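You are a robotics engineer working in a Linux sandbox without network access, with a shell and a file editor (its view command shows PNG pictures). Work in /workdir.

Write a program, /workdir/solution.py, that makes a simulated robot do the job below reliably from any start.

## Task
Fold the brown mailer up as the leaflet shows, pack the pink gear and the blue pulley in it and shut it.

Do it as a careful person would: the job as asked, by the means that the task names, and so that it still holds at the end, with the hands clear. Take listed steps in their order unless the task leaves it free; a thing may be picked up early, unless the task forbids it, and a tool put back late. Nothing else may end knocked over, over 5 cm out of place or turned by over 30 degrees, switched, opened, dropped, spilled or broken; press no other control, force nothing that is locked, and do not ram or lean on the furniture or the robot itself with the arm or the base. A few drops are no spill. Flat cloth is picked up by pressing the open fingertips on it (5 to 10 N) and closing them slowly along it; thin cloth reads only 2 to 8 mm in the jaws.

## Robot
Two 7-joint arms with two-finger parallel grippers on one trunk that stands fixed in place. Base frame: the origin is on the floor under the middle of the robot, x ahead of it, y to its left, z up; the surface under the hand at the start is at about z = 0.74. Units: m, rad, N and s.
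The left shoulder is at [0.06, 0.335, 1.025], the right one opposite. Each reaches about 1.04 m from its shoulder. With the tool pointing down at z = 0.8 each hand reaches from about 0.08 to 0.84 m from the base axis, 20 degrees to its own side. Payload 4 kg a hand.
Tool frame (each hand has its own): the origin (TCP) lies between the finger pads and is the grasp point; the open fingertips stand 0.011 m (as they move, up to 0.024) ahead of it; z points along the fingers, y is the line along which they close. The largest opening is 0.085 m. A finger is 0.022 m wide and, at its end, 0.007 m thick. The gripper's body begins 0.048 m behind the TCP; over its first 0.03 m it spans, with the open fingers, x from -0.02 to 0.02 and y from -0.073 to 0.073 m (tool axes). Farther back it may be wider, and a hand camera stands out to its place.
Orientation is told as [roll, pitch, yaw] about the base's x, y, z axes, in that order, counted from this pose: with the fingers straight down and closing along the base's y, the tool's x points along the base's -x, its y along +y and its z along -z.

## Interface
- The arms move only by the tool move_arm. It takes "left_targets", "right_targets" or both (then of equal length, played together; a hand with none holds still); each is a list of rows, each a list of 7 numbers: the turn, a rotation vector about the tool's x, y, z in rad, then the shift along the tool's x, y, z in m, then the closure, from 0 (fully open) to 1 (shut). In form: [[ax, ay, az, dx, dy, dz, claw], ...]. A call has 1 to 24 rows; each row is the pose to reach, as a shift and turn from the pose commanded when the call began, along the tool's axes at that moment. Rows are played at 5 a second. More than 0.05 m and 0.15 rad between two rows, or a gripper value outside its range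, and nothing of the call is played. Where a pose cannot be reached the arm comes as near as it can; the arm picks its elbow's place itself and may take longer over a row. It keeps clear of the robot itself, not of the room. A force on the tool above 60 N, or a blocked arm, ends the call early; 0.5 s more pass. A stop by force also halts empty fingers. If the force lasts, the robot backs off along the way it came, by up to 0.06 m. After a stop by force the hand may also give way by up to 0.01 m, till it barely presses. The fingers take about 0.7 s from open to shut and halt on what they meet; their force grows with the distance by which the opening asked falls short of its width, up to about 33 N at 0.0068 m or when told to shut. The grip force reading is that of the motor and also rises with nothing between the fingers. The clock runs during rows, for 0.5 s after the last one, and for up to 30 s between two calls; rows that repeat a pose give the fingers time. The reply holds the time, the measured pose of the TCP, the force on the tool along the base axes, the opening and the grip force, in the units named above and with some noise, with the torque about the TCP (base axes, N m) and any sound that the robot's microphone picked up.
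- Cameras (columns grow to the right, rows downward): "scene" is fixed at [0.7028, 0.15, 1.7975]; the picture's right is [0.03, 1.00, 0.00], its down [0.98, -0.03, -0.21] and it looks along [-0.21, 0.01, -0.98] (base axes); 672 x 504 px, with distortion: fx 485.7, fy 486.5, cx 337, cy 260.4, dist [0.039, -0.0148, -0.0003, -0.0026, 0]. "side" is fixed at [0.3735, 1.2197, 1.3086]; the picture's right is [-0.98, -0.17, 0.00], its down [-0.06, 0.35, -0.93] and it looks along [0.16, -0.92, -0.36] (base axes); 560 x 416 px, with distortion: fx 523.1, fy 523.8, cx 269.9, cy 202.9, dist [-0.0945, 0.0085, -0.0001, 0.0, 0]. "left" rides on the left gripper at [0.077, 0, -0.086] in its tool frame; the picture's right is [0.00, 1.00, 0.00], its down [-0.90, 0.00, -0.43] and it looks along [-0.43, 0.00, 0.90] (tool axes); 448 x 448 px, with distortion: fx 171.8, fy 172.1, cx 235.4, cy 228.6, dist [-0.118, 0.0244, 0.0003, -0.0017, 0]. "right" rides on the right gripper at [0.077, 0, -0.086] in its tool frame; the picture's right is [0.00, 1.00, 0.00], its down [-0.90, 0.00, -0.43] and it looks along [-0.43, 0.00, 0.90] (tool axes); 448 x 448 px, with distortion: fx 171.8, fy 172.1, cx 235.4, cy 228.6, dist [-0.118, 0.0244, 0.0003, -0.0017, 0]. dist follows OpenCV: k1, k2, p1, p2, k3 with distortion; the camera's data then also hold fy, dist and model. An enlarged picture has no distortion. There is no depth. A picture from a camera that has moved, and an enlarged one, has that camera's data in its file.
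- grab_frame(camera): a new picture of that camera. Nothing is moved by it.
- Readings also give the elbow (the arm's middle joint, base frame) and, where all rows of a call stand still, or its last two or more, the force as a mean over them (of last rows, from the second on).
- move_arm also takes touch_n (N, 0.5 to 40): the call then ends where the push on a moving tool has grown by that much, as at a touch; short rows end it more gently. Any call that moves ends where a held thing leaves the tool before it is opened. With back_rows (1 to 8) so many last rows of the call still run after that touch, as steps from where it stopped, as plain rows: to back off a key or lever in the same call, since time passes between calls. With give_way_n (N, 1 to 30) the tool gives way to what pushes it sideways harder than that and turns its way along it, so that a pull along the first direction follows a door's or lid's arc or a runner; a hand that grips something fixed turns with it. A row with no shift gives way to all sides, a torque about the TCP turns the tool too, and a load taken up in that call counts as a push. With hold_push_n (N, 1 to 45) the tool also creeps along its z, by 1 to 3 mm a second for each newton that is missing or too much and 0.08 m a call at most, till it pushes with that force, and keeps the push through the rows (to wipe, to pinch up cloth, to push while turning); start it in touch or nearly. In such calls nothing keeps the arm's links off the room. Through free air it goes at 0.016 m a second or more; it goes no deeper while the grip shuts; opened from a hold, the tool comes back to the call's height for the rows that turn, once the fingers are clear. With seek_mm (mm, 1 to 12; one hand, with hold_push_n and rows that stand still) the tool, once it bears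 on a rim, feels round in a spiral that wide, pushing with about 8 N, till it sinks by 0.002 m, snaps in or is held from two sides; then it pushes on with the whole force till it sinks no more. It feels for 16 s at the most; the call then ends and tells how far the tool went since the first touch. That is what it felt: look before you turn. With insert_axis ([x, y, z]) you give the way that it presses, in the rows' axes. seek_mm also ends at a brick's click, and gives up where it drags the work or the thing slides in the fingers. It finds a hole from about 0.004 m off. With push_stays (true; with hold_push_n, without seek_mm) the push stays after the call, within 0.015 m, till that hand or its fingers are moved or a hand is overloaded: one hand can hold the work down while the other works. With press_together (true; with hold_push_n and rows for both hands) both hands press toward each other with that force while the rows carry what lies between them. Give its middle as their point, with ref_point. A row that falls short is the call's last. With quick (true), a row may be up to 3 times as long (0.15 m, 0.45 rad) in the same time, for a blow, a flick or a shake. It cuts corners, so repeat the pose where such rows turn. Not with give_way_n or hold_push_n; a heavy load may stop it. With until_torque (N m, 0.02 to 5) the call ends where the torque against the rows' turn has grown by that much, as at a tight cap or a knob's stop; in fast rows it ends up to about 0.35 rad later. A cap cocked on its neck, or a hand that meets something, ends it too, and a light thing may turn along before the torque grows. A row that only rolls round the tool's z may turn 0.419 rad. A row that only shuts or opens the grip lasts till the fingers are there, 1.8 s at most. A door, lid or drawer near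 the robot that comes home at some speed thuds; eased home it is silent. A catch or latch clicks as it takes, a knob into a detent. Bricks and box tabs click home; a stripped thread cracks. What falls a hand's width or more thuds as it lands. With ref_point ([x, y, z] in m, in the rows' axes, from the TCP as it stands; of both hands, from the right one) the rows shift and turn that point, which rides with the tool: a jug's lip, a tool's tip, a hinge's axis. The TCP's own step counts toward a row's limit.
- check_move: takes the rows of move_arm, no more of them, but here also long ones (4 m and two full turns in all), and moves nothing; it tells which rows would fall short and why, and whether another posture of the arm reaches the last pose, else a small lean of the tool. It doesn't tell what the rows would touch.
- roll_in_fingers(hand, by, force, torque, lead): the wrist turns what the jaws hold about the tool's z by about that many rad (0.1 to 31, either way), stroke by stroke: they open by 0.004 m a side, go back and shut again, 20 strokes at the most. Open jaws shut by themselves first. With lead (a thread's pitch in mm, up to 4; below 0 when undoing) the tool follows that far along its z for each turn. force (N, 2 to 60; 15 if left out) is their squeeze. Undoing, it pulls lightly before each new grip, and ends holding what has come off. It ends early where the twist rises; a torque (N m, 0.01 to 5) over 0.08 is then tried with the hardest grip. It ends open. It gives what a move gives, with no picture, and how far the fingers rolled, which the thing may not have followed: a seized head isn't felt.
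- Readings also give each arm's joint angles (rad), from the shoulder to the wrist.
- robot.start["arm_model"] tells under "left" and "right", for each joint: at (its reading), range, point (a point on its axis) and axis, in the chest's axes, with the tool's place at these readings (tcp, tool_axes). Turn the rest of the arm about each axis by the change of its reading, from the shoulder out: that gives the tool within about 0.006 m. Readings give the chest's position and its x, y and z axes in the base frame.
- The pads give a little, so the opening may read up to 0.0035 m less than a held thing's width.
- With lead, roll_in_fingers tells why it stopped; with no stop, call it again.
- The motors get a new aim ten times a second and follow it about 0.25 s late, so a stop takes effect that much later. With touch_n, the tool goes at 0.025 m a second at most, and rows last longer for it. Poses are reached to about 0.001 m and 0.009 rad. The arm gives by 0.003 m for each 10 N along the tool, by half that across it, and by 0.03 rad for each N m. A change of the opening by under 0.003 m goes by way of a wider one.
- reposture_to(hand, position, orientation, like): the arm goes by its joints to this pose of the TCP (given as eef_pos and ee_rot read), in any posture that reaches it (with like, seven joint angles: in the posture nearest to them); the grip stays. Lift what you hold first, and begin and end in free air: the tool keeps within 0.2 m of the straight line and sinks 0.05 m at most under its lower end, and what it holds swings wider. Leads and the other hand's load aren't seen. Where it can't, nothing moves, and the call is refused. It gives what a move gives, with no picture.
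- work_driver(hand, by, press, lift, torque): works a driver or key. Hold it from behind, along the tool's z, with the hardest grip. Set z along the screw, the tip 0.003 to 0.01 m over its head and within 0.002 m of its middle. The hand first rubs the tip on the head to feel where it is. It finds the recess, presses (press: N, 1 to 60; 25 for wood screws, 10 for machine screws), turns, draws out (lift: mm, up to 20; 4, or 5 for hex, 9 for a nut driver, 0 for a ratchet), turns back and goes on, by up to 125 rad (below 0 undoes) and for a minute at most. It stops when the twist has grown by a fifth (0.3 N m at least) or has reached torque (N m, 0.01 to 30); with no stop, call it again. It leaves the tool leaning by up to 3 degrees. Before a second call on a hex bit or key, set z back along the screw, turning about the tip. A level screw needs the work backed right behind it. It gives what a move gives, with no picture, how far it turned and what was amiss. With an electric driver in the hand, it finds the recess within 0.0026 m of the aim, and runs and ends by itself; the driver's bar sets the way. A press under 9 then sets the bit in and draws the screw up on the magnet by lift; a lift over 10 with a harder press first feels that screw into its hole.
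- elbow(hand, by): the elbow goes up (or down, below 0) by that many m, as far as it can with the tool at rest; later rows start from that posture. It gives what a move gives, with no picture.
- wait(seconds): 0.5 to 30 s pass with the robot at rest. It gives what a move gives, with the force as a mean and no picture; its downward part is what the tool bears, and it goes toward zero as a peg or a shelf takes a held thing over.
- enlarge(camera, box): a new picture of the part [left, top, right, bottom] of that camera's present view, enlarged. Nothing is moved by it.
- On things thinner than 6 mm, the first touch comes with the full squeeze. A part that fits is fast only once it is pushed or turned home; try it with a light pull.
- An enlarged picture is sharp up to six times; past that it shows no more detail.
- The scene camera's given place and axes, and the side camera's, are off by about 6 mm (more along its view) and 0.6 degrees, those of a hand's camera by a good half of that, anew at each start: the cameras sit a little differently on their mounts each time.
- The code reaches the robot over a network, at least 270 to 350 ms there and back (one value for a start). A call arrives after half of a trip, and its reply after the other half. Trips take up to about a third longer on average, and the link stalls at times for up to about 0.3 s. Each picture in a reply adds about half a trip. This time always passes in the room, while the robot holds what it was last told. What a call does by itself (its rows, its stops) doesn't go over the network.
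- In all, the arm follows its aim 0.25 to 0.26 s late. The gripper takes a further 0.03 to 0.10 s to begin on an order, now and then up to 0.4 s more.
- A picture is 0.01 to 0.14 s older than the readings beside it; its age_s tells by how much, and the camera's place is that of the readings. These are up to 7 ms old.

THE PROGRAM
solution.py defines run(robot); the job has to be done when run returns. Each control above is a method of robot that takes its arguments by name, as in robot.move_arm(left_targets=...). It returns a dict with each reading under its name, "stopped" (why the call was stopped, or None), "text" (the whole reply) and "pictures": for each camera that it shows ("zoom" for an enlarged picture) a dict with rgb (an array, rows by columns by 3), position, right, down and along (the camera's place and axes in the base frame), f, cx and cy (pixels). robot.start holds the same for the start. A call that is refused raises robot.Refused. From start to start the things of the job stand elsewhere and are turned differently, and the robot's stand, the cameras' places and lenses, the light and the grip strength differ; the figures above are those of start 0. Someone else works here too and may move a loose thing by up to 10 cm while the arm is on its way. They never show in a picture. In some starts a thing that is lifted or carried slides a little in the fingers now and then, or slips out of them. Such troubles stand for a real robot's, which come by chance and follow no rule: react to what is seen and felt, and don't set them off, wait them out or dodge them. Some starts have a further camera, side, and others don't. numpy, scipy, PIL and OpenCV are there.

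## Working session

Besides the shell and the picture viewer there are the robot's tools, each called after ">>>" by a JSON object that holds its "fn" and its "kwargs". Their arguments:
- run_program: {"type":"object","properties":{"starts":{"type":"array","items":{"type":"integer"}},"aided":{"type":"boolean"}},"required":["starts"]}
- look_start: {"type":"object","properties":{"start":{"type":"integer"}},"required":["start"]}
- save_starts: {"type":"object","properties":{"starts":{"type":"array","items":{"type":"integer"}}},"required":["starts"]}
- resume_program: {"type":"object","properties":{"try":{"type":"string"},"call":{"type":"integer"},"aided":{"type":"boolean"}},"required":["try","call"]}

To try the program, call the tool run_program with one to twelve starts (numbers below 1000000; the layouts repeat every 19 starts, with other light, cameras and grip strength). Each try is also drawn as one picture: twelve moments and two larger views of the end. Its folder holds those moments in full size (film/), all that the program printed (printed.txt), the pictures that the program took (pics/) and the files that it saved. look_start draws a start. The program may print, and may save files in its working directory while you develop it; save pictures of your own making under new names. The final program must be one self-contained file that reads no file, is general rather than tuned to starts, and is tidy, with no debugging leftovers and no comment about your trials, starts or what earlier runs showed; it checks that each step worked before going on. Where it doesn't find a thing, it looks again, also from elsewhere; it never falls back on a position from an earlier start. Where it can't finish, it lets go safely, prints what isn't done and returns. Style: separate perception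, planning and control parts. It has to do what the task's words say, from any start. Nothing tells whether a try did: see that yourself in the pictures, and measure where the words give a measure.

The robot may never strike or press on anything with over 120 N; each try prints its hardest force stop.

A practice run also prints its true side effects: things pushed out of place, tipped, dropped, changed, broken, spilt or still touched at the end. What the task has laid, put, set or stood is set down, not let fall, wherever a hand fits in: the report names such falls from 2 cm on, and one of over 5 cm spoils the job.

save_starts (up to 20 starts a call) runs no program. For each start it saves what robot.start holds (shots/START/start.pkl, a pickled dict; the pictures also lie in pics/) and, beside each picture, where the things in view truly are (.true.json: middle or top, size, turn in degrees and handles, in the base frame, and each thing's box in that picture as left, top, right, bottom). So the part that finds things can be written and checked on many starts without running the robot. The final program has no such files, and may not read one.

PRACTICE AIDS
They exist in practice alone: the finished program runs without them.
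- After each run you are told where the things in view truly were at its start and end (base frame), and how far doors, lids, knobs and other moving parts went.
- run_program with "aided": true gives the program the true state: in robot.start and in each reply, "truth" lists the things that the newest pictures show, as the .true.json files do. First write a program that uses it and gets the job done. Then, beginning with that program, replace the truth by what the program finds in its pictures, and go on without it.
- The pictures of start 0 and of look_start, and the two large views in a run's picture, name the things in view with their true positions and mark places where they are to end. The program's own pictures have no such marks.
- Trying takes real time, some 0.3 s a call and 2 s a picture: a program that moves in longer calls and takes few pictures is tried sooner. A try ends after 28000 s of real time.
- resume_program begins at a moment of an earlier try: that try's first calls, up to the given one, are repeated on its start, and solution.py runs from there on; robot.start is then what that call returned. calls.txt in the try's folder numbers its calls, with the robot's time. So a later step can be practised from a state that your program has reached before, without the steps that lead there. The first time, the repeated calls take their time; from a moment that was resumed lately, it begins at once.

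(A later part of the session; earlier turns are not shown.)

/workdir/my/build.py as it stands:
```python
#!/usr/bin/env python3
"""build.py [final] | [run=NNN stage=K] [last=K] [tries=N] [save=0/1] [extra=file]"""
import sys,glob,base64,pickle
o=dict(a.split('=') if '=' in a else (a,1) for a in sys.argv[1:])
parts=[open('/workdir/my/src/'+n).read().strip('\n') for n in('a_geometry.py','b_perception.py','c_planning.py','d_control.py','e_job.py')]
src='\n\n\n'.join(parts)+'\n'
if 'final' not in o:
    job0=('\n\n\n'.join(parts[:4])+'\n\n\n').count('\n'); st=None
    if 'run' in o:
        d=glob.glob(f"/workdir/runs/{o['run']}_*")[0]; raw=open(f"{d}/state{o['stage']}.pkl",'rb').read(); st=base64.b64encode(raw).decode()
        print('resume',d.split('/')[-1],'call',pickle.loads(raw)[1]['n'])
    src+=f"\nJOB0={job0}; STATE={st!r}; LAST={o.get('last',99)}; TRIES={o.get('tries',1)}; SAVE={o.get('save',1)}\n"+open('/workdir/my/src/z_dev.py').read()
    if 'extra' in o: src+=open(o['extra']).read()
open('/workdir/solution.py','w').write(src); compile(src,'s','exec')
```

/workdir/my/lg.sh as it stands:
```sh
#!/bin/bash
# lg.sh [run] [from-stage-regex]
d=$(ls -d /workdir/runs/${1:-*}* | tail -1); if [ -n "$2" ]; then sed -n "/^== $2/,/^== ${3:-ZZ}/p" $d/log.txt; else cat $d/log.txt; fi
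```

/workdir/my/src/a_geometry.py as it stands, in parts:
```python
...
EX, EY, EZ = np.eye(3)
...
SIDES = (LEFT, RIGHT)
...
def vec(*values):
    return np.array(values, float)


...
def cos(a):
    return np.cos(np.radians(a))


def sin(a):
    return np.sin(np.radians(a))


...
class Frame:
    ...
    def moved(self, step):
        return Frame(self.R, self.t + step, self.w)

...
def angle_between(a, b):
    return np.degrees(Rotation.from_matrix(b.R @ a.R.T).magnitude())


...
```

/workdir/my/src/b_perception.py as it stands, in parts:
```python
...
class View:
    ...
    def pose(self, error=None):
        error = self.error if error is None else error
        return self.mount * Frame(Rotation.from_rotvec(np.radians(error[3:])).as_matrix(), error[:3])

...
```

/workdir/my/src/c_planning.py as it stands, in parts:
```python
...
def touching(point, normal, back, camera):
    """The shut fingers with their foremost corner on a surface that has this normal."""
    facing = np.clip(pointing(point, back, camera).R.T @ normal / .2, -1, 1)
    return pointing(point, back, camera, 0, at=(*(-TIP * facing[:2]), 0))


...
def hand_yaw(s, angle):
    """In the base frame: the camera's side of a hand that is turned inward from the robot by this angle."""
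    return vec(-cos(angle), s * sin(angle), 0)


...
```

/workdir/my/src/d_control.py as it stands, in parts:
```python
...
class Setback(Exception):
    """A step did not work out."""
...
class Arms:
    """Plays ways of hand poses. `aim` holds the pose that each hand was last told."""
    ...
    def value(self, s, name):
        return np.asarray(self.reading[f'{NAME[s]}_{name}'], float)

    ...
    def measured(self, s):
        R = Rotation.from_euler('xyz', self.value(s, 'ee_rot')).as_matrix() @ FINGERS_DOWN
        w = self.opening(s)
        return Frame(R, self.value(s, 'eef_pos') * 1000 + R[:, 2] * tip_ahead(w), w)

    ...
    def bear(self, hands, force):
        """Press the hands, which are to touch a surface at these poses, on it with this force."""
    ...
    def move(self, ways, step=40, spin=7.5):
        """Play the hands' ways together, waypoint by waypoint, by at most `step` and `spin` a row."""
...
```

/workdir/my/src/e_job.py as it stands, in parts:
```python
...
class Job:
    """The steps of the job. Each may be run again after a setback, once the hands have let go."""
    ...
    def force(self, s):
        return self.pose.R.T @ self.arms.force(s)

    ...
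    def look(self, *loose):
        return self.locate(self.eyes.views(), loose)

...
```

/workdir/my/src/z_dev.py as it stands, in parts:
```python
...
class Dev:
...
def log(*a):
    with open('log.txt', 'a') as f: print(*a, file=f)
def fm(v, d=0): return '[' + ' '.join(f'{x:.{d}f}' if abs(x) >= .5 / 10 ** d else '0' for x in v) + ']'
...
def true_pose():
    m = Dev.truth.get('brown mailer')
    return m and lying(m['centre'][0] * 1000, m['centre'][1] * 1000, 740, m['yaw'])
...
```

>>> {"fn": "run_program", "kwargs": {"starts": [2], "aided": true}}

```text
start 2: the program ran to its end; ended at 48 s after 38 calls; force stops 1, the hardest at 60 N; side effects: none; picture: runs/047_start2/film.png
truly, at the start (base frame, m): brown mailer middle [0.406, 0.007, 0.741], turned -94.0 degrees; pink gear middle [0.58, 0.185, 0.748], turned -122.0 degrees; brown mailer inside top [0.41, 0.006, 0.743], turned -94.0 degrees; blue pulley middle [0.69, -0.21, 0.748], turned 51.0 degrees; brown mailer right inner wall middle [0.393, -0.179, 0.741], turned to -0.0 degrees (shut 90.0, open 0.0); brown mailer right wall top middle [0.395, -0.146, 0.741], turned to -0.0 degrees (shut 90.0, open 0.0); brown mailer right back ear middle [0.479, -0.106, 0.741], turned to 0.0 degrees (shut 90.0, open 0.0); brown mailer right outer wall middle [0.398, -0.112, 0.741], turned to -0.0 degrees (shut 90.0, open 0.0); brown mailer right lid wing middle [0.561, -0.104, 0.741], turned to 0.0 degrees (shut 90.0, open 0.0); refill coil middle [0.53, -0.455, 0.761], turned -90.0 degrees; brown mailer left inner wall middle [0.419, 0.192, 0.741], turned to -0.0 degrees (shut 90.0, open 0.0); brown mailer left wall top middle [0.417, 0.159, 0.741], turned to -0.0 degrees (shut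 90.0, open 0.0); brown mailer left back ear middle [0.494, 0.108, 0.741], turned to 0.0 degrees (shut 90.0, open 0.0); humidity meter middle [0.38, -0.44, 0.748], turned -90.0 degrees; heat sink middle [0.48, 0.335, 0.746], turned -93.0 degrees; brown mailer left outer wall middle [0.414, 0.125, 0.741], turned to -0.0 degrees (shut 90.0, open 0.0)
truly, at the end (base frame, m): brown mailer middle [0.417, -0.013, 0.742], turned -93.0 degrees; pink gear middle [0.653, 0.221, 0.748], turned -121.0 degrees; brown mailer inside top [0.421, -0.013, 0.743], turned -93.0 degrees; blue pulley middle [0.69, -0.21, 0.748], turned 51.0 degrees; heat sink middle [0.42, 0.335, 0.746], turned -85.0 degrees; cooling fan middle [0.345, 0.365, 0.75], turned -100.0 degrees; humidity meter middle [0.38, -0.44, 0.748], turned -90.0 degrees; heat sink middle [0.48, 0.335, 0.746], turned -93.0 degrees; heat sink middle [0.42, 0.395, 0.746], turned -98.0 degrees; heat sink middle [0.48, 0.395, 0.746], turned -76.0 degrees; refill coil middle [0.53, -0.455, 0.761], turned -90.0 degrees; desiccant pod middle [0.37, -0.53, 0.768], turned -90.0 degrees; brown mailer left inner wall middle [0.428, 0.172, 0.742], turned to -0.1 degrees (shut 90.0, open 0.0); brown mailer right inner wall middle [0.406, -0.199, 0.742], turned to -0.1 degrees (shut 90.0, open 0.0); wireless module middle [0.545, 0.395, 0.746], turned -83.0 degrees; brown mailer left wall top middle [0.426, 0.139, 0.742], turned to -0.1 degrees (shut 90.0, open 0.0)
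truly, parts that move: brown mailer right inner wall turns from 90 (shut) to 0 (open) degrees: -0 at the start, -0.1 to -0 on the way, -0.1 at the end; brown mailer right wall top turns from 90 (shut) to 0 (open) degrees: -0 at the start, -0.1 to -0 on the way, -0.1 at the end; brown mailer right back ear turns from 90 (shut) to 0 (open) degrees: 0 at the start, 0 to 0.9 on the way, 0.9 at the end; brown mailer right outer wall turns from 90 (shut) to 0 (open) degrees: -0 at the start, -0 to 0.1 on the way, 0.1 at the end; brown mailer right lid wing turns from 90 (shut) to 0 (open) degrees: 0 at the start, 0 to 0.2 on the way, 0.2 at the end; brown mailer left inner wall turns from 90 (shut) to 0 (open) degrees: -0 at the start, -0.1 to -0 on the way, -0.1 at the end; brown mailer left wall top turns from 90 (shut) to 0 (open) degrees: -0 at the start, -0.1 to -0 on the way, -0.1 at the end; brown mailer left back ear turns from 90 (shut) to 0 (open) degrees: 0 at the start, 0 to 1.3 on the way, 1.3 at the end
Setback while trying to lay the blank ready: stopped in row 4 (left hand): the force on the tool passed its limit at 60 N (the readings are from after the stop); the commanded pose is now the measured one.
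FAILED lay the blank ready
```

```bash
cd /workdir; my/lg.sh
```

```text
== 0 find the blank call 0 t=0 first=1 pose None mat[550 0 740]
1 survey:138>stand_by:82 l[399 329 991]w60.1 r[399 -330 989]w60.0
2 survey:140 l[399 329 991]w60.1 r[399 -330 989]w60.0
5 FIT survey:144>calibrate:150 ag0.99 err[0 -3.5 -0.1]  0.5s
== 1 lay the blank ready call 5 t=3 first=1 pose [410 7 740 -94] mat[504 -36 740]
8 FIT lay_ready:229>locate:89 ag1.00 err[0 -3.5 -0.1]  0.2s
15 park:195>pick_up:166 l[-184 159 69]w74.4 m[0 -4 0]
19 park:195>pick_up:174 l[-190 163 4]w74.4 m[0 -4 0]
20 park:195>pick_up:177 l[-190 163 18]w48.7 m[0 -4 0]
21 lay_ready:233>park:197 l[-229 234 17]w48.7 m[0 -4 0]
22 park:199>set_down:189 l[-229 234 6]w48.7 m[0 -4 0]
23 park:199>set_down:190 l[-230 235 75]w74.6 m[0 -4 0]
24 park:200>stand_by:82 l[-303 -31 249]w60.0 m[0 -4 0]
28 lay_ready:243>hover:117 l[-59 -10 75] r[60 80 74] m[0 -4 0]
31 FIT hover:118>locate:89 ag0.96 err[1.1 -3.4 -0.1]  0.2s
32 lay_ready:248 l[-59 -10 23] r[60 80 23] m[1 -3 0]
33 lay_ready:249 l[-59 -11 6]F[0 -1 4] r[60 79 6]F[1 0 5] m[1 -3 0]
34 lay_ready:249 l[-59 -11 5]F[1 1 7] r[60 79 6]F[0 1 6] m[1 -3 0]
  note: stopped in row 4 (left hand): the force on the tool passed its limit at 60 N (the readings are from after the stop); the commanded pose is now the measured one
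35 lay_ready:252 l[-40 1 7]F[-1 0 2] r[78 91 7] m[20 9 1]
!! SETBACK stopped in row 4 (left hand): the force on the tool passed its limit at 60 N (the readings are from after the stop); the commanded pose is now the measured one
36 withdraw:532>let_go:75 l[-74 -1 55] m[20 9 1]
37 withdraw:532>let_go:75 r[115 93 55] m[20 9 1]
38 let_go:76>stand_by:82 l[-302 -29 252]w60.0 r[357 15 249]w59.5 m[20 9 1]
== FAILED lay the blank ready
```

View /workdir/runs/047_start2/film.png

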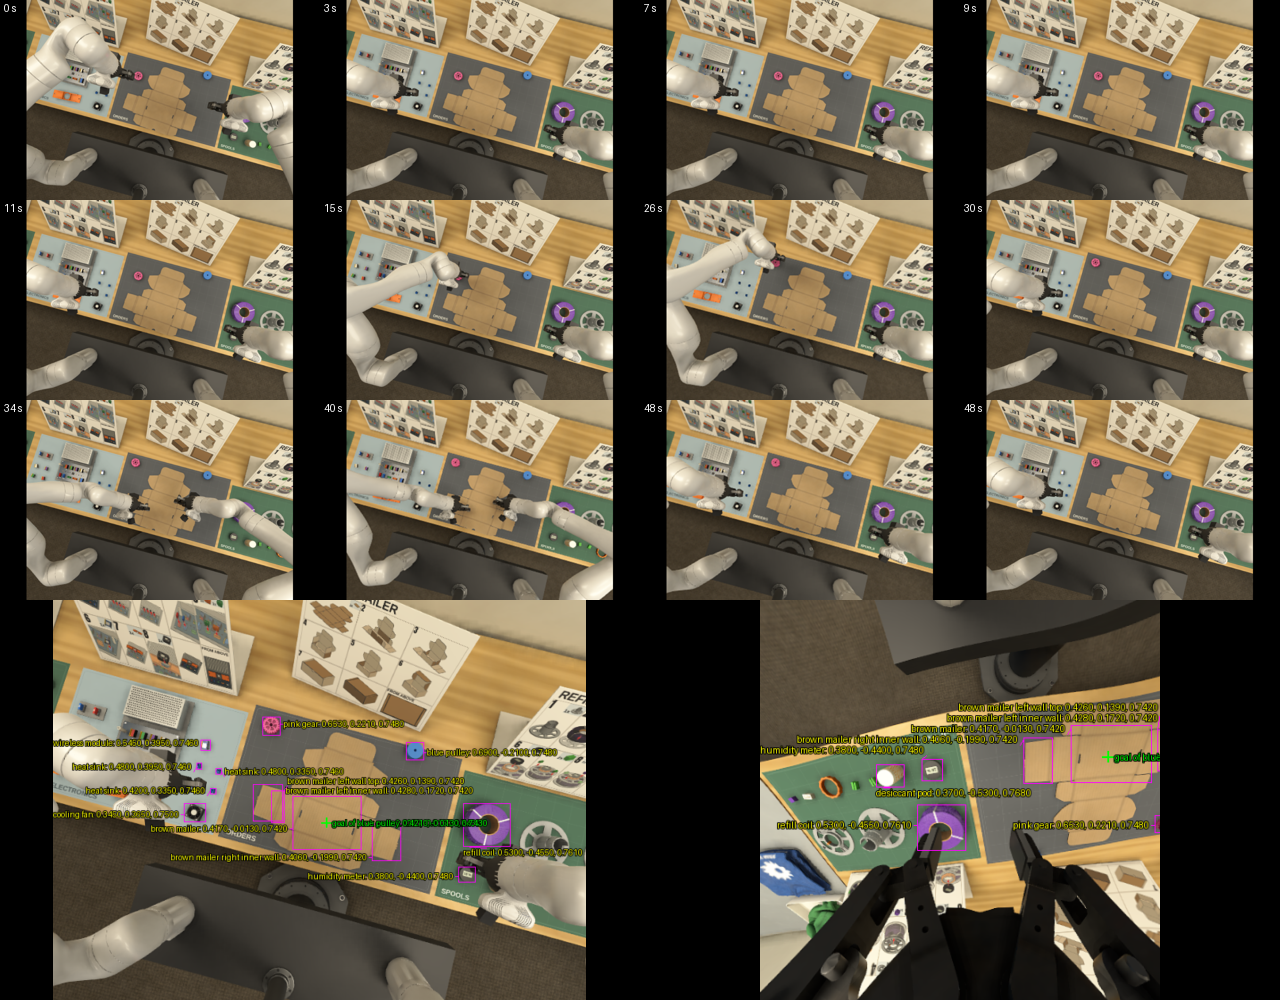

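```bash
cd /workdir && grep -n "def \|turn" my/lib2.py | cut -c1-170 | sed -n 1,60p; grep -ln "spin\|twist\|swivel" my/e*.py; grep -h "force stops\|passed its limit" runs/0[0-4]*/log.txt | head; cat my/e6.py | cut -c1-250
```

```text
5:def log(*a):
7:def rz(a): return Rot.from_euler('z', a, degrees=True).as_matrix()
8:def dirv(a): return A(np.cos(rad(a)), np.sin(rad(a)), 0)
9:def ahead(w): return 10.5 + np.sqrt(57.5**2 - (37 - (85.4 - w) / 2)**2) - 44
11:def toolR(s): return Rot.from_rotvec(rad(A(-s[5], s[4], 0))).as_matrix() @ rz(s[3]) @ R0
12:def tcp(s): return (s[:3] - toolR(s)[:, 2] * ahead(max(s[6], 0))) / 1000
13:def wrap(h, yaw): return (yaw + 50) % 360 - 50 if h == 'left' else (yaw - 50) % -360 + 50
15:    def __init__(s, robot):
21:    def take(s, rep):
24:        return rep
26:    def locate(s):
30:    def W(s, p): return s.c + rz(s.yaw) @ A(*p)
31:    def L(s, p): return rz(-s.yaw) @ (p[:3] - s.c)
32:    def P(s, h, p, cam, lean=(0, 0), w=0, at=(0, 0, 0)):
35:        st[:3] = s.W(p) - toolR(st) @ A(*at); return st
36:    def meas(s, h):
42:        return A(*(A(*s.last[h + '_eef_pos']) * 1000 + R[:, 2] * ahead(max(w, 0))), yaw, *l, w)
43:    def F(s, h): return rz(-s.yaw) @ A(*s.last.get(h + '_mean force', s.last[h + '_force']))
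44:    def play(s, paths, **kw):
64:        return rep
65:    def line(s, h, way, step, turn):
69:            n = int(max(1, np.ceil(np.linalg.norm(d[:3]) / step), np.ceil(ang / turn), np.ceil(abs(d[6]) / 25)))
71:        return out
72:    def go(s, h, *way, step=35, turn=7.5, **kw): return s.play({h: s.line(h, way, step, turn)}, **kw)
73:    def both(s, left, right, step=35, turn=7.5, **kw): return s.play({'left': s.line('left', left, step, turn), 'right': s.line('right', right, step, turn)}, **kw)
74:    def rel(s, h, d):
75:        q = s.cmd[h].copy(); q[:3] += rz(s.yaw) @ A(*d); return q
76:    def axis(s, h, d): return [float(v) for v in toolR(s.cmd[h]).T @ rz(s.yaw) @ A(*d)]
77:    def give(s, h, q, F):
81:        q = q.copy(); q[:3] -= C @ rz(s.yaw) @ A(*F); return q
82:    def hold(s, h, xy, cam, lean, F=(0, 0, 30), z=3, via=True):
91:    def lift(s, h, d=80):
94:    def see(s, name=None, cam='scene', P=(0, 40, 20), half=300):
95:        c = s.zoom(cam, P, half, name or 'last'); s.locate(); return c
96:    def angles(s):
97:        return ' '.join(f"{''.join(w[0] for w in n.split()[2:])}={t['now']:.0f}" for n, t in sorted(s.fresh.items()) if 'now' in t and n.startswith('brown') and abs(t[
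98:    def st(s, tag, h='right', wait=True):
102:    def zoom(s, cam, P, half, name):
110:        return rep['pictures']['zoom']
111:def edge_in(b, h, u, n):
117:def clear(b):
120:def park(b, h, z=220):
122:    return b.P(h, (230 * s, -20, z), 270, (15 * s, 0))
123:def rx(a): return Rot.from_euler('x', a, degrees=True).as_matrix()
124:def ry(a): return Rot.from_euler('y', a, degrees=True).as_matrix()
125:def resync(b, hands=('left', 'right')):
130:def ear(b, s, f, wall, top=122, rho=32, v=28, lean=0):
133:    def T(be, rho=rho, v=v, gap=14.5):
135:        return b.P(h, A(85 * s, 51.5 * f, 1.5) + up * v + e * rho - n * gap, 270, (s * lean, f * (90 - wall)))
139:def spin(b, h, yaw):
140:    q = b.cmd[h].copy(); q[3] = yaw; b.go(h, q, turn=22 if np.hypot(q[4], q[5]) < 1e-6 else 7.5)
141:def wallpose(b, h, X, a, w, v=31, dz=0):
142:    return b.P(h, (X, -51.5 - v * np.cos(rad(a)), 1.5 + v * np.sin(rad(a)) + dz), 180 if h == 'left' else 0, (0, a - 90), w)
143:def clamp(b, h, X, a):
147:    b.go(h, wallpose(b, h, X, a, 0)); b.go(h, wallpose(b, h, X, 90, 0), turn=4); b.st('clamp', h, False); log(b.last[h + '_opening'])
my/e14.py
my/e17.py
my/e18.py
my/e21.py
my/e22.py
my/e23.py
my/e27.py
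  stopped: in row 2 (left hand): the force on the tool passed its limit at 60 N (the readings are from after the stop)
  stopped: in row 5 (left hand): the force on the tool passed its limit at 66 N (the readings are from after the stop)
  stopped: stopped in row 6 (right hand): the force on the tool passed its limit at 62 N (the readings are from after the stop); the commanded pose is now the me
  note: stopped in row 4 (left hand): the force on the tool passed its limit at 60 N (the readings are from after the stop); the commanded pose is now the measured one
!! SETBACK stopped in row 4 (left hand): the force on the tool passed its limit at 60 N (the readings are from after the stop); the commanded pose is now the measured one
def run(robot):
    b = Bot(robot); b.locate(); h='right'
    b.both([b.P('left', (-220, 0, 250), 270)], [b.P(h, (40, -76, 120), 180, w=80)])
    b.zoom('scene', (0, 40, 0), 330, 'g0'); b.locate()
    def pose(th, w, yin, z):   # inner finger's tip corner (outer side) at (40, yin, z)
        return b.P(h, (40, yin, z), 180, (0, th), w, at=(0, w / 2 + 7, 0))
    y0 = -115.5 + 82 + 7
    b.go(h, pose(-1.5, 82, y0, 15))
    b.go(h, b.rel(h, (0, 0, -20)), step=3, touch_n=2); b.st('touch', h, False)
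    b.go(h, pose(-1.5, 82, y0, 3 - 11), step=4); b.st('press', h, False)
    b.go(h, pose(-1.5, 75, y0 - 1, 3 - 11), step=4, ); b.st('squeeze', h); log(b.last['right_opening'], b.last['right_gripper_force'])
    for th, w in ((10, 71.5), (20, 68), (30, 64.5), (40, 60)):
        b.go(h, pose(th, w, y0 - 1 - (75 - w) * .5, 3 - 11), turn=2); b.st(f'th{th}', h, False); log(b.last['right_opening'], b.last['right_gripper_force'])
        if th in (10, 30): b.zoom('side', (40, -70, 30), 110, f'g{th}')
    b.zoom('side', (40, -70, 30), 110, 'g40')
    b.go(h, pose(40, 60, y0 - 8.5, 8)); b.st('up', h, False)
    b.go(h, pose(40, 85, y0, 60)); b.st('open', h)
    b.zoom('side', (40, -70, 30), 110, 'g50')
```

```bash
cd /workdir && cat > my/x1.py <<'E'
_play = Arms.play
def play(self, rows):
    if 34 <= Dev.n < 50:
        r = _play(self, {s: v[:1] for s, v in rows.items()})
        log('   ', Dev.n, *[f"{fm(self.measured(s).t - self.aim[s].t, 1)} F{fm(self.force(s))} j{fm(self.value(s, 'joint angles'), 2)}" for s in rows], fm(true_pose().t), true_pose().yaw)
        return r
    return _play(self, rows)
Arms.play = play
E
python3 my/build.py run=047 stage=1 last=2 extra=my/x1.py
```

```text
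resume 047_start2 call 5
```

>>> {"fn": "resume_program", "kwargs": {"try": "047_start2", "call": 5, "aided": true}}

```text
start 2: the program ran to its end; ended at 93 s after 76 calls; force stops 1, the hardest at 60 N; side effects: none; picture: runs/048_start2/film.png
truly, at the start (base frame, m): brown mailer middle [0.406, 0.007, 0.741], turned -94.0 degrees; pink gear middle [0.58, 0.185, 0.748], turned -122.0 degrees; brown mailer inside top [0.41, 0.006, 0.743], turned -94.0 degrees; blue pulley middle [0.69, -0.21, 0.748], turned 51.0 degrees; brown mailer right inner wall middle [0.393, -0.179, 0.741], turned to -0.0 degrees (shut 90.0, open 0.0); brown mailer right wall top middle [0.395, -0.146, 0.741], turned to -0.0 degrees (shut 90.0, open 0.0); brown mailer right back ear middle [0.479, -0.106, 0.741], turned to 0.0 degrees (shut 90.0, open 0.0); brown mailer right outer wall middle [0.398, -0.112, 0.741], turned to -0.0 degrees (shut 90.0, open 0.0); brown mailer right lid wing middle [0.561, -0.104, 0.741], turned to 0.0 degrees (shut 90.0, open 0.0); refill coil middle [0.53, -0.455, 0.761], turned -90.0 degrees; brown mailer left inner wall middle [0.419, 0.192, 0.741], turned to -0.0 degrees (shut 90.0, open 0.0); brown mailer left wall top middle [0.417, 0.159, 0.741], turned to -0.0 degrees (shut 90.0, open 0.0); brown mailer left back ear middle [0.494, 0.108, 0.741], turned to 0.0 degrees (shut 90.0, open 0.0); humidity meter middle [0.38, -0.44, 0.748], turned -90.0 degrees; heat sink middle [0.48, 0.335, 0.746], turned -93.0 degrees; brown mailer left outer wall middle [0.414, 0.125, 0.741], turned to -0.0 degrees (shut 90.0, open 0.0)
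truly, at the end (base frame, m): brown mailer middle [0.443, -0.009, 0.742], turned -133.0 degrees; pink gear middle [0.653, 0.219, 0.748], turned -121.0 degrees; brown mailer inside top [0.446, -0.012, 0.743], turned -133.0 degrees; blue pulley middle [0.69, -0.21, 0.748], turned 51.0 degrees; heat sink middle [0.42, 0.335, 0.746], turned -85.0 degrees; cooling fan middle [0.345, 0.365, 0.75], turned -100.0 degrees; heat sink middle [0.48, 0.335, 0.746], turned -93.0 degrees; heat sink middle [0.42, 0.395, 0.746], turned -98.0 degrees; humidity meter middle [0.38, -0.44, 0.748], turned -90.0 degrees; heat sink middle [0.48, 0.395, 0.746], turned -76.0 degrees; refill coil middle [0.53, -0.455, 0.761], turned -90.0 degrees; desiccant pod middle [0.37, -0.53, 0.768], turned -90.0 degrees; wireless module middle [0.545, 0.395, 0.746], turned -83.0 degrees; brown mailer right lid wing middle [0.493, -0.193, 0.742], turned to 0.9 degrees (shut 90.0, open 0.0); brown mailer left front ear middle [0.458, 0.124, 0.742], turned to 0.4 degrees (shut 90.0, open 0.0); brown mailer right back ear middle [0.428, -0.143, 0.742], turned to 0.8 degrees (shut 90.0, open 0.0)
truly, parts that move: brown mailer right inner wall turns from 90 (shut) to 0 (open) degrees: -0 at the start, -0 to -0 on the way, -0 at the end; brown mailer right wall top turns from 90 (shut) to 0 (open) degrees: -0 at the start, -0.1 to -0 on the way, -0 at the end; brown mailer right back ear turns from 90 (shut) to 0 (open) degrees: 0 at the start, 0 to 1.4 on the way, 0.8 at the end; brown mailer right outer wall turns from 90 (shut) to 0 (open) degrees: -0 at the start, -0 to 0.6 on the way, 0 at the end; brown mailer right lid wing turns from 90 (shut) to 0 (open) degrees: 0 at the start, 0 to 0.9 on the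 way, 0.9 at the end; brown mailer left inner wall turns from 90 (shut) to 0 (open) degrees: -0 at the start, -0.1 to -0 on the way, -0.1 at the end; brown mailer left wall top turns from 90 (shut) to 0 (open) degrees: -0 at the start, -0.1 to -0 on the way, -0.1 at the end; brown mailer left back ear turns from 90 (shut) to 0 (open) degrees: 0 at the start, 0 to 1.4 on the way, 1.4 at the end
Setback while trying to lay the blank ready: stopped in row 4 (left hand): the force on the tool passed its limit at 60 N (the readings are from after the stop); the commanded pose is now the measured one.
FAILED lay the blank ready
```

```bash
cd /workdir && my/lg.sh | tail -n +13
```

```text
33 lay_ready:249 l[-59 -11 6]F[0 0 5] r[60 79 6]F[1 0 5] m[1 -3 0]
34 lay_ready:249 l[-59 -11 6]F[0 -1 7] r[60 79 6]F[0 -1 6] m[1 -3 0]
    35 [-0.9 1.3 2.6] F[-2 4 10] j[-0.33 0.98 -0.78 2.15 0.10 0.08 2.69] [-0.1 2.0 3.0] F[-1 1 7] j[-0.38 1.07 -0.84 1.89 0.28 0.31 2.58] [410 0 740] -94.0
    36 [0 1.5 2.8] F[-2 4 7] j[-0.30 0.98 -0.78 2.12 0.09 0.09 2.67] [-0.7 2.6 2.9] F[-2 2 6] j[-0.40 1.08 -0.85 1.87 0.29 0.34 2.59] [415 -8 740] -94.0
    37 [-0.5 1.0 2.5] F[-2 4 7] j[-0.27 0.99 -0.77 2.09 0.09 0.09 2.66] [-0.1 2.2 2.8] F[-2 2 7] j[-0.43 1.09 -0.86 1.85 0.29 0.37 2.61] [421 -18 740] -92.99999999999999
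    38 [-0.1 0.6 2.9] F[-2 4 6] j[-0.24 0.99 -0.77 2.06 0.08 0.10 2.65] [0.1 1.4 2.9] F[-3 1 6] j[-0.45 1.09 -0.86 1.83 0.27 0.40 2.65] [426 -27 740] -92.99999999999999
    39 [-2.4 -1.5 2.8] F[-4 0 8] j[-0.24 1.00 -0.77 2.05 0.09 0.12 2.65] [3.2 1.3 3.2] F[2 3 6] j[-0.46 1.08 -0.86 1.85 0.28 0.38 2.65] [427 -27 740] -94.0
    40 [-2.7 -2.0 2.8] F[-4 -2 7] j[-0.26 1.00 -0.78 2.04 0.10 0.14 2.65] [3.9 1.4 2.8] F[3 1 6] j[-0.47 1.08 -0.85 1.87 0.28 0.37 2.65] [428 -25 740] -96.00000000000001
    41 [-1.8 -1.8 2.8] F[-4 0 8] j[-0.26 1.01 -0.78 2.02 0.10 0.15 2.66] [3.8 1.1 3.0] F[3 2 6] j[-0.47 1.07 -0.85 1.89 0.28 0.35 2.65] [429 -24 740] -98.00000000000001
    42 [-3.2 -1.9 2.6] F[-3 -1 7] j[-0.27 1.01 -0.78 2.00 0.10 0.17 2.66] [3.3 0.8 3.0] F[2 1 6] j[-0.48 1.07 -0.86 1.92 0.29 0.34 2.65] [430 -22 740] -99.0
    43 [-2.2 -0.8 2.6] F[-3 -1 8] j[-0.28 1.02 -0.78 1.98 0.11 0.19 2.66] [3.5 0.1 2.9] F[3 1 6] j[-0.49 1.06 -0.85 1.94 0.29 0.33 2.64] [432 -20 740] -102.0
    44 [-3.0 -1.3 2.8] F[-4 -1 7] j[-0.27 1.02 -0.78 1.97 0.11 0.21 2.66] [4.6 0.2 2.8] F[4 0 6] j[-0.49 1.06 -0.85 1.95 0.29 0.31 2.64] [433 -19 740] -103.0
    45 [-2.8 -0.4 2.7] F[-4 1 8] j[-0.28 1.03 -0.79 1.94 0.12 0.23 2.66] [3.4 -0.1 2.9] F[3 -1 6] j[-0.49 1.05 -0.85 1.98 0.29 0.29 2.63] [434 -17 740] -106.0
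    46 [-2.6 -0.4 2.9] F[-4 0 8] j[-0.28 1.03 -0.78 1.92 0.12 0.24 2.66] [4.1 -0.2 3.0] F[3 1 6] j[-0.50 1.05 -0.85 2.00 0.30 0.28 2.63] [436 -16 740] -108.0
    47 [-2.3 -0.7 2.5] F[-5 1 8] j[-0.27 1.03 -0.78 1.90 0.12 0.26 2.66] [4.0 -0.7 3.2] F[3 -1 7] j[-0.50 1.04 -0.85 2.02 0.30 0.26 2.63] [437 -15 740] -109.99999999999999
    48 [-2.6 -0.2 2.7] F[-4 3 8] j[-0.27 1.04 -0.78 1.88 0.12 0.28 2.66] [2.7 -0.5 3.6] F[1 -2 8] j[-0.50 1.03 -0.85 2.04 0.30 0.24 2.62] [439 -13 740] -112.0
    49 [-1.5 0.2 2.8] F[-3 2 8] j[-0.27 1.04 -0.78 1.86 0.12 0.29 2.66] [4.3 -0.9 3.4] F[4 -1 7] j[-0.49 1.03 -0.84 2.06 0.30 0.22 2.62] [442 -12 740] -114.00000000000001
    50 [-0.7 0.2 2.5] F[-2 2 7] j[-0.26 1.05 -0.78 1.83 0.13 0.30 2.66] [4.8 -0.7 2.7] F[4 -2 8] j[-0.48 1.02 -0.84 2.07 0.30 0.21 2.61] [444 -11 740] -117.0
51 lay_ready:252 l[-26 96 6]F[-2 -3 7] r[107 28 6]F[3 4 6] m[14 40 -28]
52 lay_ready:253 l[-24 99 78] r[105 26 79] m[13 39 -28]
53 lay_ready:243>hover:117 l[-26 -28 75] r[36 105 76] m[12 4 33]
56 FIT hover:118>locate:89 ag0.08 err[8.2 2.6 25.8]  0.2s
56 FIT hover:118>locate:92 ag0.95 err[2.4 -2.3 0]  0.2s
57 lay_ready:243>hover:117 l[-44 -20 75] r[50 92 74] m[2 -2 0]
60 FIT hover:118>locate:89 ag0.97 err[2.3 -2.5 0]  0.2s
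61 lay_ready:248 l[-44 -21 23] r[50 92 22] m[2 -3 0]
62 lay_ready:249 l[-44 -22 6]F[1 -1 4] r[51 92 6]F[0 0 4] m[2 -3 0]
63 lay_ready:249 l[-44 -22 5]F[-2 -1 7] r[51 92 6]F[1 0 6] m[2 -3 0]
64 lay_ready:252 l[-55 9 5]F[0 -4 7] r[86 50 6]F[-1 3 6] m[3 -2 -10]
65 lay_ready:253 l[-56 11 78] r[86 49 79] m[3 -2 -10]
66 lay_ready:243>hover:117 l[-26 -28 75] r[35 104 75] m[12 5 23]
69 FIT hover:118>locate:89 ag0.16 err[9.6 0.4 18.1]  0.6s
69 FIT hover:118>locate:92 ag0.97 err[3.1 -1.7 -0.3]  0.5s
70 lay_ready:243>hover:117 l[-39 -23 75] r[46 96 75] m[3 -2 0]
73 FIT hover:118>locate:89 ag0.98 err[3.1 -1.8 -0.4]  0.2s
74 lay_ready:248 l[-39 -23 23] r[45 96 23] m[3 -2 0]
75 lay_ready:249 l[-38 -23 6]F[0 0 5] r[46 96 6]F[-1 0 4] m[3 -2 0]
76 lay_ready:249 l[-39 -24 5]F[0 3 6] r[46 96 6]F[0 1 6] m[3 -2 0]
77 lay_ready:249 l[-39 -24 5]F[0 -1 7] r[47 96 5]F[2 -1 9] m[3 -2 0]
  note: stopped in row 4 (left hand): the force on the tool passed its limit at 60 N (the readings are from after the stop); the commanded pose is now the measured one
78 lay_ready:252 l[-40 -22 7] r[59 86 7] m[6 -6 -1]
!! SETBACK stopped in row 4 (left hand): the force on the tool passed its limit at 60 N (the readings are from after the stop); the commanded pose is now the measured one
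79 withdraw:532>let_go:75 l[-65 -46 54] m[6 -6 -1]
80 withdraw:532>let_go:75 r[86 109 54] m[6 -6 -1]
81 let_go:76>stand_by:82 l[-204 -251 250]w59.8 r[287 188 250]w59.5 m[6 -6 -1]
== FAILED lay the blank ready
```

```bash
cd /workdir && python3 - <<'E'
import pickle,numpy as np
np.set_printoptions(precision=3,suppress=True)
S=pickle.load(open('shots/2/start.pkl','rb')); m=S['arm_model']['left']
for k,v in m.items():
    if k=='joints':
        for j in v: print(j)
    else: print(k,v)
E
grep -h " j\[" runs/04[0-6]*/log.txt | cut -c1-110 | head -30; sed -n 76,80p runs/048_start2/calls.txt; grep -h -B2 "passed its limit" runs/0[0-3]*/log.txt runs/04[0-6]*/log.txt | cut -c1-150
```

```text
at [-0.19303, 0.4585, -0.74281, 1.35822, 0.30665, 1.44042, 2.60473]
range [[-3.05433, 3.05433], [-2.19911, 2.19911], [-3.05433, 3.05433], [0.03491, 2.53073], [-3.05433, 3.05433], [-2.04204, 2.04204], [-3.05433, 3.05433]]
point [[0.06, 0.33, -0.1284], [0.059, 0.3353, 0.0], [0.1491, 0.3594, 0.1887], [0.2376, 0.3719, 0.3792], [0.4123, 0.2609, 0.3541], [0.5025, 0.207, 0.3404], [0.5025, 0.2068, 0.1729]]
axis [[0.0, 0.0, -1.0], [-0.1919, 0.9814, 0.0], [0.4344, 0.0849, 0.8967], [0.4539, 0.8393, -0.2994], [0.8521, -0.507, -0.1295], [0.5113, 0.8594, 0.0], [0.0005, -0.0003, -1.0]]
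slides [False, False, False, False, False, False, False]
tcp [0.5026, 0.2068, 0.0309]
tool_axes [[-1.0, -0.0002, -0.0005], [-0.0002, 1.0, -0.0003], [0.0005, -0.0003, -1.0]]
pre    n23 l[-244 -1 86] F[0 -1 0] w44/0 j[-1.2 1.8 -1.5 1.8 0.7 1.0 2.9] m[2 0 22] 0 11 | bw=90 fw=85 rbe=89 
holdl  n25 l[-60 53 129] F[0 0 0] w3/38 j[-0.7 1.2 -1.0 1.8 -0.4 0.6 2.0] m[0 -1 2] 0 0 | bw=88 fw=86 lbe=89 l
near   n27 r[108 82 120] F[0 0 0] w0/34 j[-0.5 1.1 -0.6 1.6 -0.7 1.1 2.4] m[-1 -1 2] 0 0 | bw=88 lbe=89 liw=96
die    n34 r[70 46 137] F[0 -1 0] w46/0 j[-0.2 1.4 -0.7 0.9 -0.4 1.7 2.1] m[-1 -1 2] 0 0 | lbe=89 liw=96 low=9
near   n41 l[-107 81 122] F[0 0 0] w0/31 j[-0.7 1.4 -1.0 1.4 -0.2 1.0 1.9] m[-1 -1 2] -1 0 | lbe=89 liw=96 low
p67    n12 l[8 -52 71] F[1 -5 4] w0/31 j[-0.6 1.2 -1.1 2.1 0.6 0.3 2.6] r[59 -14 91] F[-3 2 3] w5/43 j[-0.8 1.
76 83.2 s move_arm
77 84.2 s move_arm
78 85.8 s move_arm
79 87.5 s move_arm
80 89.1 s move_arm
  stopped: in row 2 (left hand): the force on the tool passed its limit at 60 N (the readings are from after the stop)
--
  stopped: in row 5 (left hand): the force on the tool passed its limit at 66 N (the readings are from after the stop)
--
z13    n13 r[79 9 41] F[9 -6 48] w11/13 m[-5 4 1] 1 0 | bw=90 fw=85 rbe=90 rfe=89 riw=103 row=90 rwt=77
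  note: heard: click
  stopped: stopped in row 6 (right hand): the force on the tool passed its limit at 62 N (the readings are from after the stop); the commanded pose is
```

```bash
cd /workdir && cat > my/x1.py <<'E'
def lay_ready(self):
    self.pose = true_pose(); A = self.arms
    for lean, r in ((36, 80), (20, 80), (5, 185), (20, 185)):
        for d in ((35, -20, 0), (-35, 20, 0)):
            self.look(); mid = self.pose((0, 0, 0)); u = self.pose.R[:, 0]
            H = lambda c, z: {s: touching(c + s * r * u + z * EZ, EZ, vec(0, -s * sin(lean), cos(lean)), hand_yaw(s, 15)) for s in SIDES}
            A.move({s: [h.moved(EZ * 60), h.moved(EZ * 15)] for s, h in H(mid, 3).items()}); A.bear(H(mid, 3), 8 * EZ)
            try: A.move({s: [A.aim[s].moved(vec(*d))] for s in SIDES}, 12)
            except Setback as e: pass
            log('   lean', lean, r, d, *[fm(A.value(s, 'joint angles'), 2) for s in SIDES])
            A.move({s: [A.aim[s].moved(EZ * 8), A.aim[s].moved(EZ * 70)] for s in SIDES}, 20)
Job.lay_ready = lay_ready
E
python3 my/build.py run=047 stage=1 last=2 extra=my/x1.py save=0
```

```text
resume 047_start2 call 5
```

>>> {"fn": "resume_program", "kwargs": {"try": "047_start2", "call": 5, "aided": true}}

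```text
start 2: the program ran to its end; ended at 86 s after 65 calls; force stops 0; side effects: none; picture: runs/049_start2/film.png
truly, at the start (base frame, m): brown mailer middle [0.406, 0.007, 0.741], turned -94.0 degrees; pink gear middle [0.58, 0.185, 0.748], turned -122.0 degrees; brown mailer inside top [0.41, 0.006, 0.743], turned -94.0 degrees; blue pulley middle [0.69, -0.21, 0.748], turned 51.0 degrees; brown mailer right inner wall middle [0.393, -0.179, 0.741], turned to -0.0 degrees (shut 90.0, open 0.0); brown mailer right wall top middle [0.395, -0.146, 0.741], turned to -0.0 degrees (shut 90.0, open 0.0); brown mailer right back ear middle [0.479, -0.106, 0.741], turned to 0.0 degrees (shut 90.0, open 0.0); brown mailer right outer wall middle [0.398, -0.112, 0.741], turned to -0.0 degrees (shut 90.0, open 0.0); brown mailer right lid wing middle [0.561, -0.104, 0.741], turned to 0.0 degrees (shut 90.0, open 0.0); refill coil middle [0.53, -0.455, 0.761], turned -90.0 degrees; brown mailer left inner wall middle [0.419, 0.192, 0.741], turned to -0.0 degrees (shut 90.0, open 0.0); brown mailer left wall top middle [0.417, 0.159, 0.741], turned to -0.0 degrees (shut 90.0, open 0.0); brown mailer left back ear middle [0.494, 0.108, 0.741], turned to 0.0 degrees (shut 90.0, open 0.0); humidity meter middle [0.38, -0.44, 0.748], turned -90.0 degrees; heat sink middle [0.48, 0.335, 0.746], turned -93.0 degrees; brown mailer left outer wall middle [0.414, 0.125, 0.741], turned to -0.0 degrees (shut 90.0, open 0.0)
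truly, at the end (base frame, m): brown mailer middle [0.421, 0.008, 0.742], turned -94.0 degrees; pink gear middle [0.58, 0.185, 0.748], turned -122.0 degrees; brown mailer inside top [0.425, 0.008, 0.743], turned -94.0 degrees; blue pulley middle [0.69, -0.21, 0.748], turned 51.0 degrees; brown mailer left inner wall middle [0.434, 0.194, 0.742], turned to 0.1 degrees (shut 90.0, open 0.0); brown mailer right inner wall middle [0.409, -0.177, 0.742], turned to 0.1 degrees (shut 90.0, open 0.0); brown mailer right wall top middle [0.411, -0.144, 0.742], turned to -0.1 degrees (shut 90.0, open 0.0); brown mailer left wall top middle [0.432, 0.161, 0.742], turned to -0.1 degrees (shut 90.0, open 0.0); brown mailer right outer wall middle [0.413, -0.111, 0.742], turned to -0.0 degrees (shut 90.0, open 0.0); brown mailer left outer wall middle [0.429, 0.127, 0.742], turned to 0.0 degrees (shut 90.0, open 0.0); brown mailer right front ear middle [0.334, -0.094, 0.742], turned to 0.0 degrees (shut 90.0, open 0.0); brown mailer left front ear middle [0.348, 0.121, 0.742], turned to 0.0 degrees (shut 90.0, open 0.0); brown mailer right back ear middle [0.494, -0.105, 0.742], turned to 0.1 degrees (shut 90.0, open 0.0); brown mailer left back ear middle [0.509, 0.11, 0.742], turned to 0.2 degrees (shut 90.0, open 0.0); heat sink middle [0.42, 0.335, 0.746], turned -85.0 degrees; heat sink middle [0.48, 0.335, 0.746], turned -93.0 degrees
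truly, parts that move: brown mailer right inner wall turns from 90 (shut) to 0 (open) degrees: -0 at the start, -0 to 0.2 on the way, 0.1 at the end; brown mailer right wall top turns from 90 (shut) to 0 (open) degrees: -0 at the start, -0.2 to -0 on the way, -0.1 at the end; brown mailer right back ear turns from 90 (shut) to 0 (open) degrees: 0 at the start, 0 to 0.1 on the way, 0.1 at the end; brown mailer right outer wall turns from 90 (shut) to 0 (open) degrees: -0 at the start, -0 to 0.1 on the way, -0 at the end; brown mailer right lid wing turns from 90 (shut) to 0 (open) degrees: 0 at the start, 0 to 0 on the way, 0 at the end; brown mailer left inner wall turns from 90 (shut) to 0 (open) degrees: -0 at the start, -0 to 0.1 on the way, 0.1 at the end; brown mailer left wall top turns from 90 (shut) to 0 (open) degrees: -0 at the start, -0.1 to -0 on the way, -0.1 at the end; brown mailer left back ear turns from 90 (shut) to 0 (open) degrees: 0 at the start, 0 to 0.3 on the way, 0.2 at the end
finished
```

```bash
cd /workdir && my/lg.sh | grep -B2 "lean" | cut -c1-170 | grep -v "^--"
```

```text
12 lay_ready:638 l[-73 -6 5]F[0 0 9] r[74 -7 6]F[0 0 7] m[0 -3 0]
13 lay_ready:639 l[-56 29 6]F[-5 -2 12] r[90 28 5]F[1 -3 7] m[14 27 1]
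   lean 36 80 (35, -20, 0) [-0.35 1.01 -0.80 2.04 0.20 0.18 2.62] [-0.43 1.02 -0.82 2.08 0.25 0.18 2.61]
20 lay_ready:638 l[-73 -5 5]F[0 0 8] r[74 -6 5]F[0 1 7] m[1 -3 0]
21 lay_ready:639 l[-91 -40 6]F[0 2 6] r[57 -39 6]F[2 2 7] m[-15 -25 -1]
   lean 36 80 (-35, 20, 0) [-0.41 0.99 -0.80 2.19 0.23 0.07 2.62] [-0.34 0.98 -0.78 2.20 0.21 0.02 2.58]
29 lay_ready:638 l[-72 -3 4]F[2 -1 8] r[73 -4 4]F[-1 -1 6] m[1 -4 0]
30 lay_ready:639 l[-57 31 4]F[-3 -4 10] r[91 30 5]F[0 -2 8] m[16 24 1]
   lean 20 80 (35, -20, 0) [0.01 0.81 -0.53 1.94 0.17 0.34 2.36] [-0.06 0.81 -0.57 1.99 0.21 0.31 2.37]
36 lay_ready:638 l[-73 -2 4]F[-2 -1 6] r[73 -3 4]F[0 0 6] m[1 -4 0]
37 lay_ready:639 l[-91 -37 5]F[0 1 5] r[55 -37 4]F[2 2 7] m[-12 -24 -1]
   lean 20 80 (-35, 20, 0) [-0.04 0.77 -0.55 2.11 0.22 0.22 2.33] [0.06 0.76 -0.52 2.09 0.19 0.21 2.29]
43 lay_ready:638 l[-182 0 3]F[0 -1 7] r[182 -1 3]F[2 0 10] m[1 -3 0]
44 lay_ready:639 l[-165 34 3]F[-2 -3 8] r[199 33 3]F[-3 -4 11] m[13 23 0]
   lean 5 185 (35, -20, 0) [0.05 0.74 -0.37 1.92 0.34 0.52 2.25] [0.01 0.71 -0.38 2.01 0.36 0.46 2.26]
50 lay_ready:638 l[-182 -1 3]F[0 -1 8] r[182 -1 3]F[0 -2 9] m[1 -3 0]
51 lay_ready:639 l[-199 -35 3]F[1 2 6] r[165 -34 3]F[1 3 11] m[-13 -26 0]
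   lean 5 185 (-35, 20, 0) [0.02 0.68 -0.37 2.09 0.38 0.39 2.23] [0.12 0.66 -0.34 2.12 0.36 0.37 2.15]
60 lay_ready:638 l[-177 -3 4]F[-1 1 8] r[179 -3 4]F[1 0 8] m[0 -4 0]
61 lay_ready:639 l[-160 31 4]F[-1 -3 8] r[195 29 4]F[0 -4 9] m[14 23 0]
   lean 20 185 (35, -20, 0) [-0.27 0.81 -0.58 1.98 0.16 0.39 2.60] [-0.36 0.81 -0.62 2.06 0.22 0.36 2.60]
68 lay_ready:638 l[-178 -2 4]F[1 0 9] r[178 -4 4]F[-1 0 8] m[0 -4 0]
69 lay_ready:639 l[-196 -37 4]F[1 2 9] r[161 -38 4]F[2 3 6] m[-13 -27 -1]
   lean 20 185 (-35, 20, 0) [-0.37 0.78 -0.61 2.13 0.22 0.29 2.60] [-0.28 0.76 -0.59 2.19 0.21 0.23 2.53]
```

```bash
cd /workdir && cat > my/x1.py <<'E'
_play = Arms.play
def play(self, rows):
    if 34 <= Dev.n < 50:
        if Dev.n == 34:
            for s in rows: log('rows', s, *[fm(h.t - self.aim[s].t, 1) + f'{angle_between(h, self.aim[s]):.1f}' for h in rows[s][:7]])
        try: r = _play(self, {s: v[:6] for s, v in rows.items()})
        finally: log('   ', Dev.n, Dev.t, *[f"{fm(self.measured(s).t - self.aim[s].t, 1)} F{fm(self.force(s))} j{fm(self.value(s, 'joint angles'), 2)}" for s in rows], fm(true_pose().t), true_pose().yaw)
        if Dev.n > 37: raise Setback('enough')
        return r
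    return _play(self, rows)
Arms.play = play
E
python3 my/build.py run=047 stage=1 last=2 extra=my/x1.py save=0
```

```text
resume 047_start2 call 5
```

>>> {"fn": "resume_program", "kwargs": {"try": "047_start2", "call": 5, "aided": true}}

```text
start 2: the program ran to its end; ended at 51 s after 36 calls; force stops 0; side effects: none; picture: runs/050_start2/film.png
truly, at the start (base frame, m): brown mailer middle [0.406, 0.007, 0.741], turned -94.0 degrees; pink gear middle [0.58, 0.185, 0.748], turned -122.0 degrees; brown mailer inside top [0.41, 0.006, 0.743], turned -94.0 degrees; blue pulley middle [0.69, -0.21, 0.748], turned 51.0 degrees; brown mailer right inner wall middle [0.393, -0.179, 0.741], turned to -0.0 degrees (shut 90.0, open 0.0); brown mailer right wall top middle [0.395, -0.146, 0.741], turned to -0.0 degrees (shut 90.0, open 0.0); brown mailer right back ear middle [0.479, -0.106, 0.741], turned to 0.0 degrees (shut 90.0, open 0.0); brown mailer right outer wall middle [0.398, -0.112, 0.741], turned to -0.0 degrees (shut 90.0, open 0.0); brown mailer right lid wing middle [0.561, -0.104, 0.741], turned to 0.0 degrees (shut 90.0, open 0.0); refill coil middle [0.53, -0.455, 0.761], turned -90.0 degrees; brown mailer left inner wall middle [0.419, 0.192, 0.741], turned to -0.0 degrees (shut 90.0, open 0.0); brown mailer left wall top middle [0.417, 0.159, 0.741], turned to -0.0 degrees (shut 90.0, open 0.0); brown mailer left back ear middle [0.494, 0.108, 0.741], turned to 0.0 degrees (shut 90.0, open 0.0); humidity meter middle [0.38, -0.44, 0.748], turned -90.0 degrees; heat sink middle [0.48, 0.335, 0.746], turned -93.0 degrees; brown mailer left outer wall middle [0.414, 0.125, 0.741], turned to -0.0 degrees (shut 90.0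, open 0.0)
truly, at the end (base frame, m): brown mailer middle [0.439, -0.007, 0.742], turned -123.0 degrees; pink gear middle [0.653, 0.22, 0.748], turned -121.0 degrees; brown mailer inside top [0.442, -0.009, 0.743], turned -123.0 degrees; blue pulley middle [0.69, -0.21, 0.748], turned 51.0 degrees; brown mailer right back ear middle [0.448, -0.141, 0.742], turned to 1.1 degrees (shut 90.0, open 0.0); brown mailer right outer wall middle [0.374, -0.107, 0.742], turned to 0.1 degrees (shut 90.0, open 0.0); brown mailer right wall top middle [0.356, -0.135, 0.742], turned to -0.0 degrees (shut 90.0, open 0.0); brown mailer back wall middle [0.508, -0.051, 0.741], turned to 0.0 degrees (shut 90.0, open 0.0); brown mailer right inner wall middle [0.338, -0.163, 0.742], turned to -0.0 degrees (shut 90.0, open 0.0); brown mailer right lid wing middle [0.522, -0.178, 0.742], turned to 0.5 degrees (shut 90.0, open 0.0); brown mailer right front ear middle [0.313, -0.054, 0.742], turned to 0.4 degrees (shut 90.0, open 0.0); brown mailer lid middle [0.575, -0.094, 0.742], turned to 0.0 degrees (shut 90.0, open 0.0); brown mailer front wall middle [0.37, 0.037, 0.742], turned to 0.2 degrees (shut 90.0, open 0.0); brown mailer left back ear middle [0.565, 0.04, 0.742], turned to 1.2 degrees (shut 90.0, open 0.0); brown mailer tuck flap middle [0.64, -0.136, 0.742], turned to 0.0 degrees (shut 90.0, open 0.0); brown mailer left outer wall middle [0.503, 0.093, 0.742], turned to 0.1 degrees (shut 90.0, open 0.0)
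truly, parts that move: brown mailer right inner wall turns from 90 (shut) to 0 (open) degrees: -0 at the start, -0 to -0 on the way, -0 at the end; brown mailer right wall top turns from 90 (shut) to 0 (open) degrees: -0 at the start, -0 to -0 on the way, -0 at the end; brown mailer right back ear turns from 90 (shut) to 0 (open) degrees: 0 at the start, 0 to 1.4 on the way, 1.1 at the end; brown mailer right outer wall turns from 90 (shut) to 0 (open) degrees: -0 at the start, -0 to 0.2 on the way, 0.1 at the end; brown mailer right lid wing turns from 90 (shut) to 0 (open) degrees: 0 at the start, 0 to 0.5 on the way, 0.5 at the end; brown mailer left inner wall turns from 90 (shut) to 0 (open) degrees: -0 at the start, -0.1 to -0 on the way, -0.1 at the end; brown mailer left wall top turns from 90 (shut) to 0 (open) degrees: -0 at the start, -0.1 to -0 on the way, -0.1 at the end; brown mailer left back ear turns from 90 (shut) to 0 (open) degrees: 0 at the start, 0 to 1.3 on the way, 1.2 at the end
Setback while trying to lay the blank ready: enough.
Setback while letting go: enough.
Setback while letting go: enough.
Setback while letting go: enough.
FAILED lay the blank ready
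```

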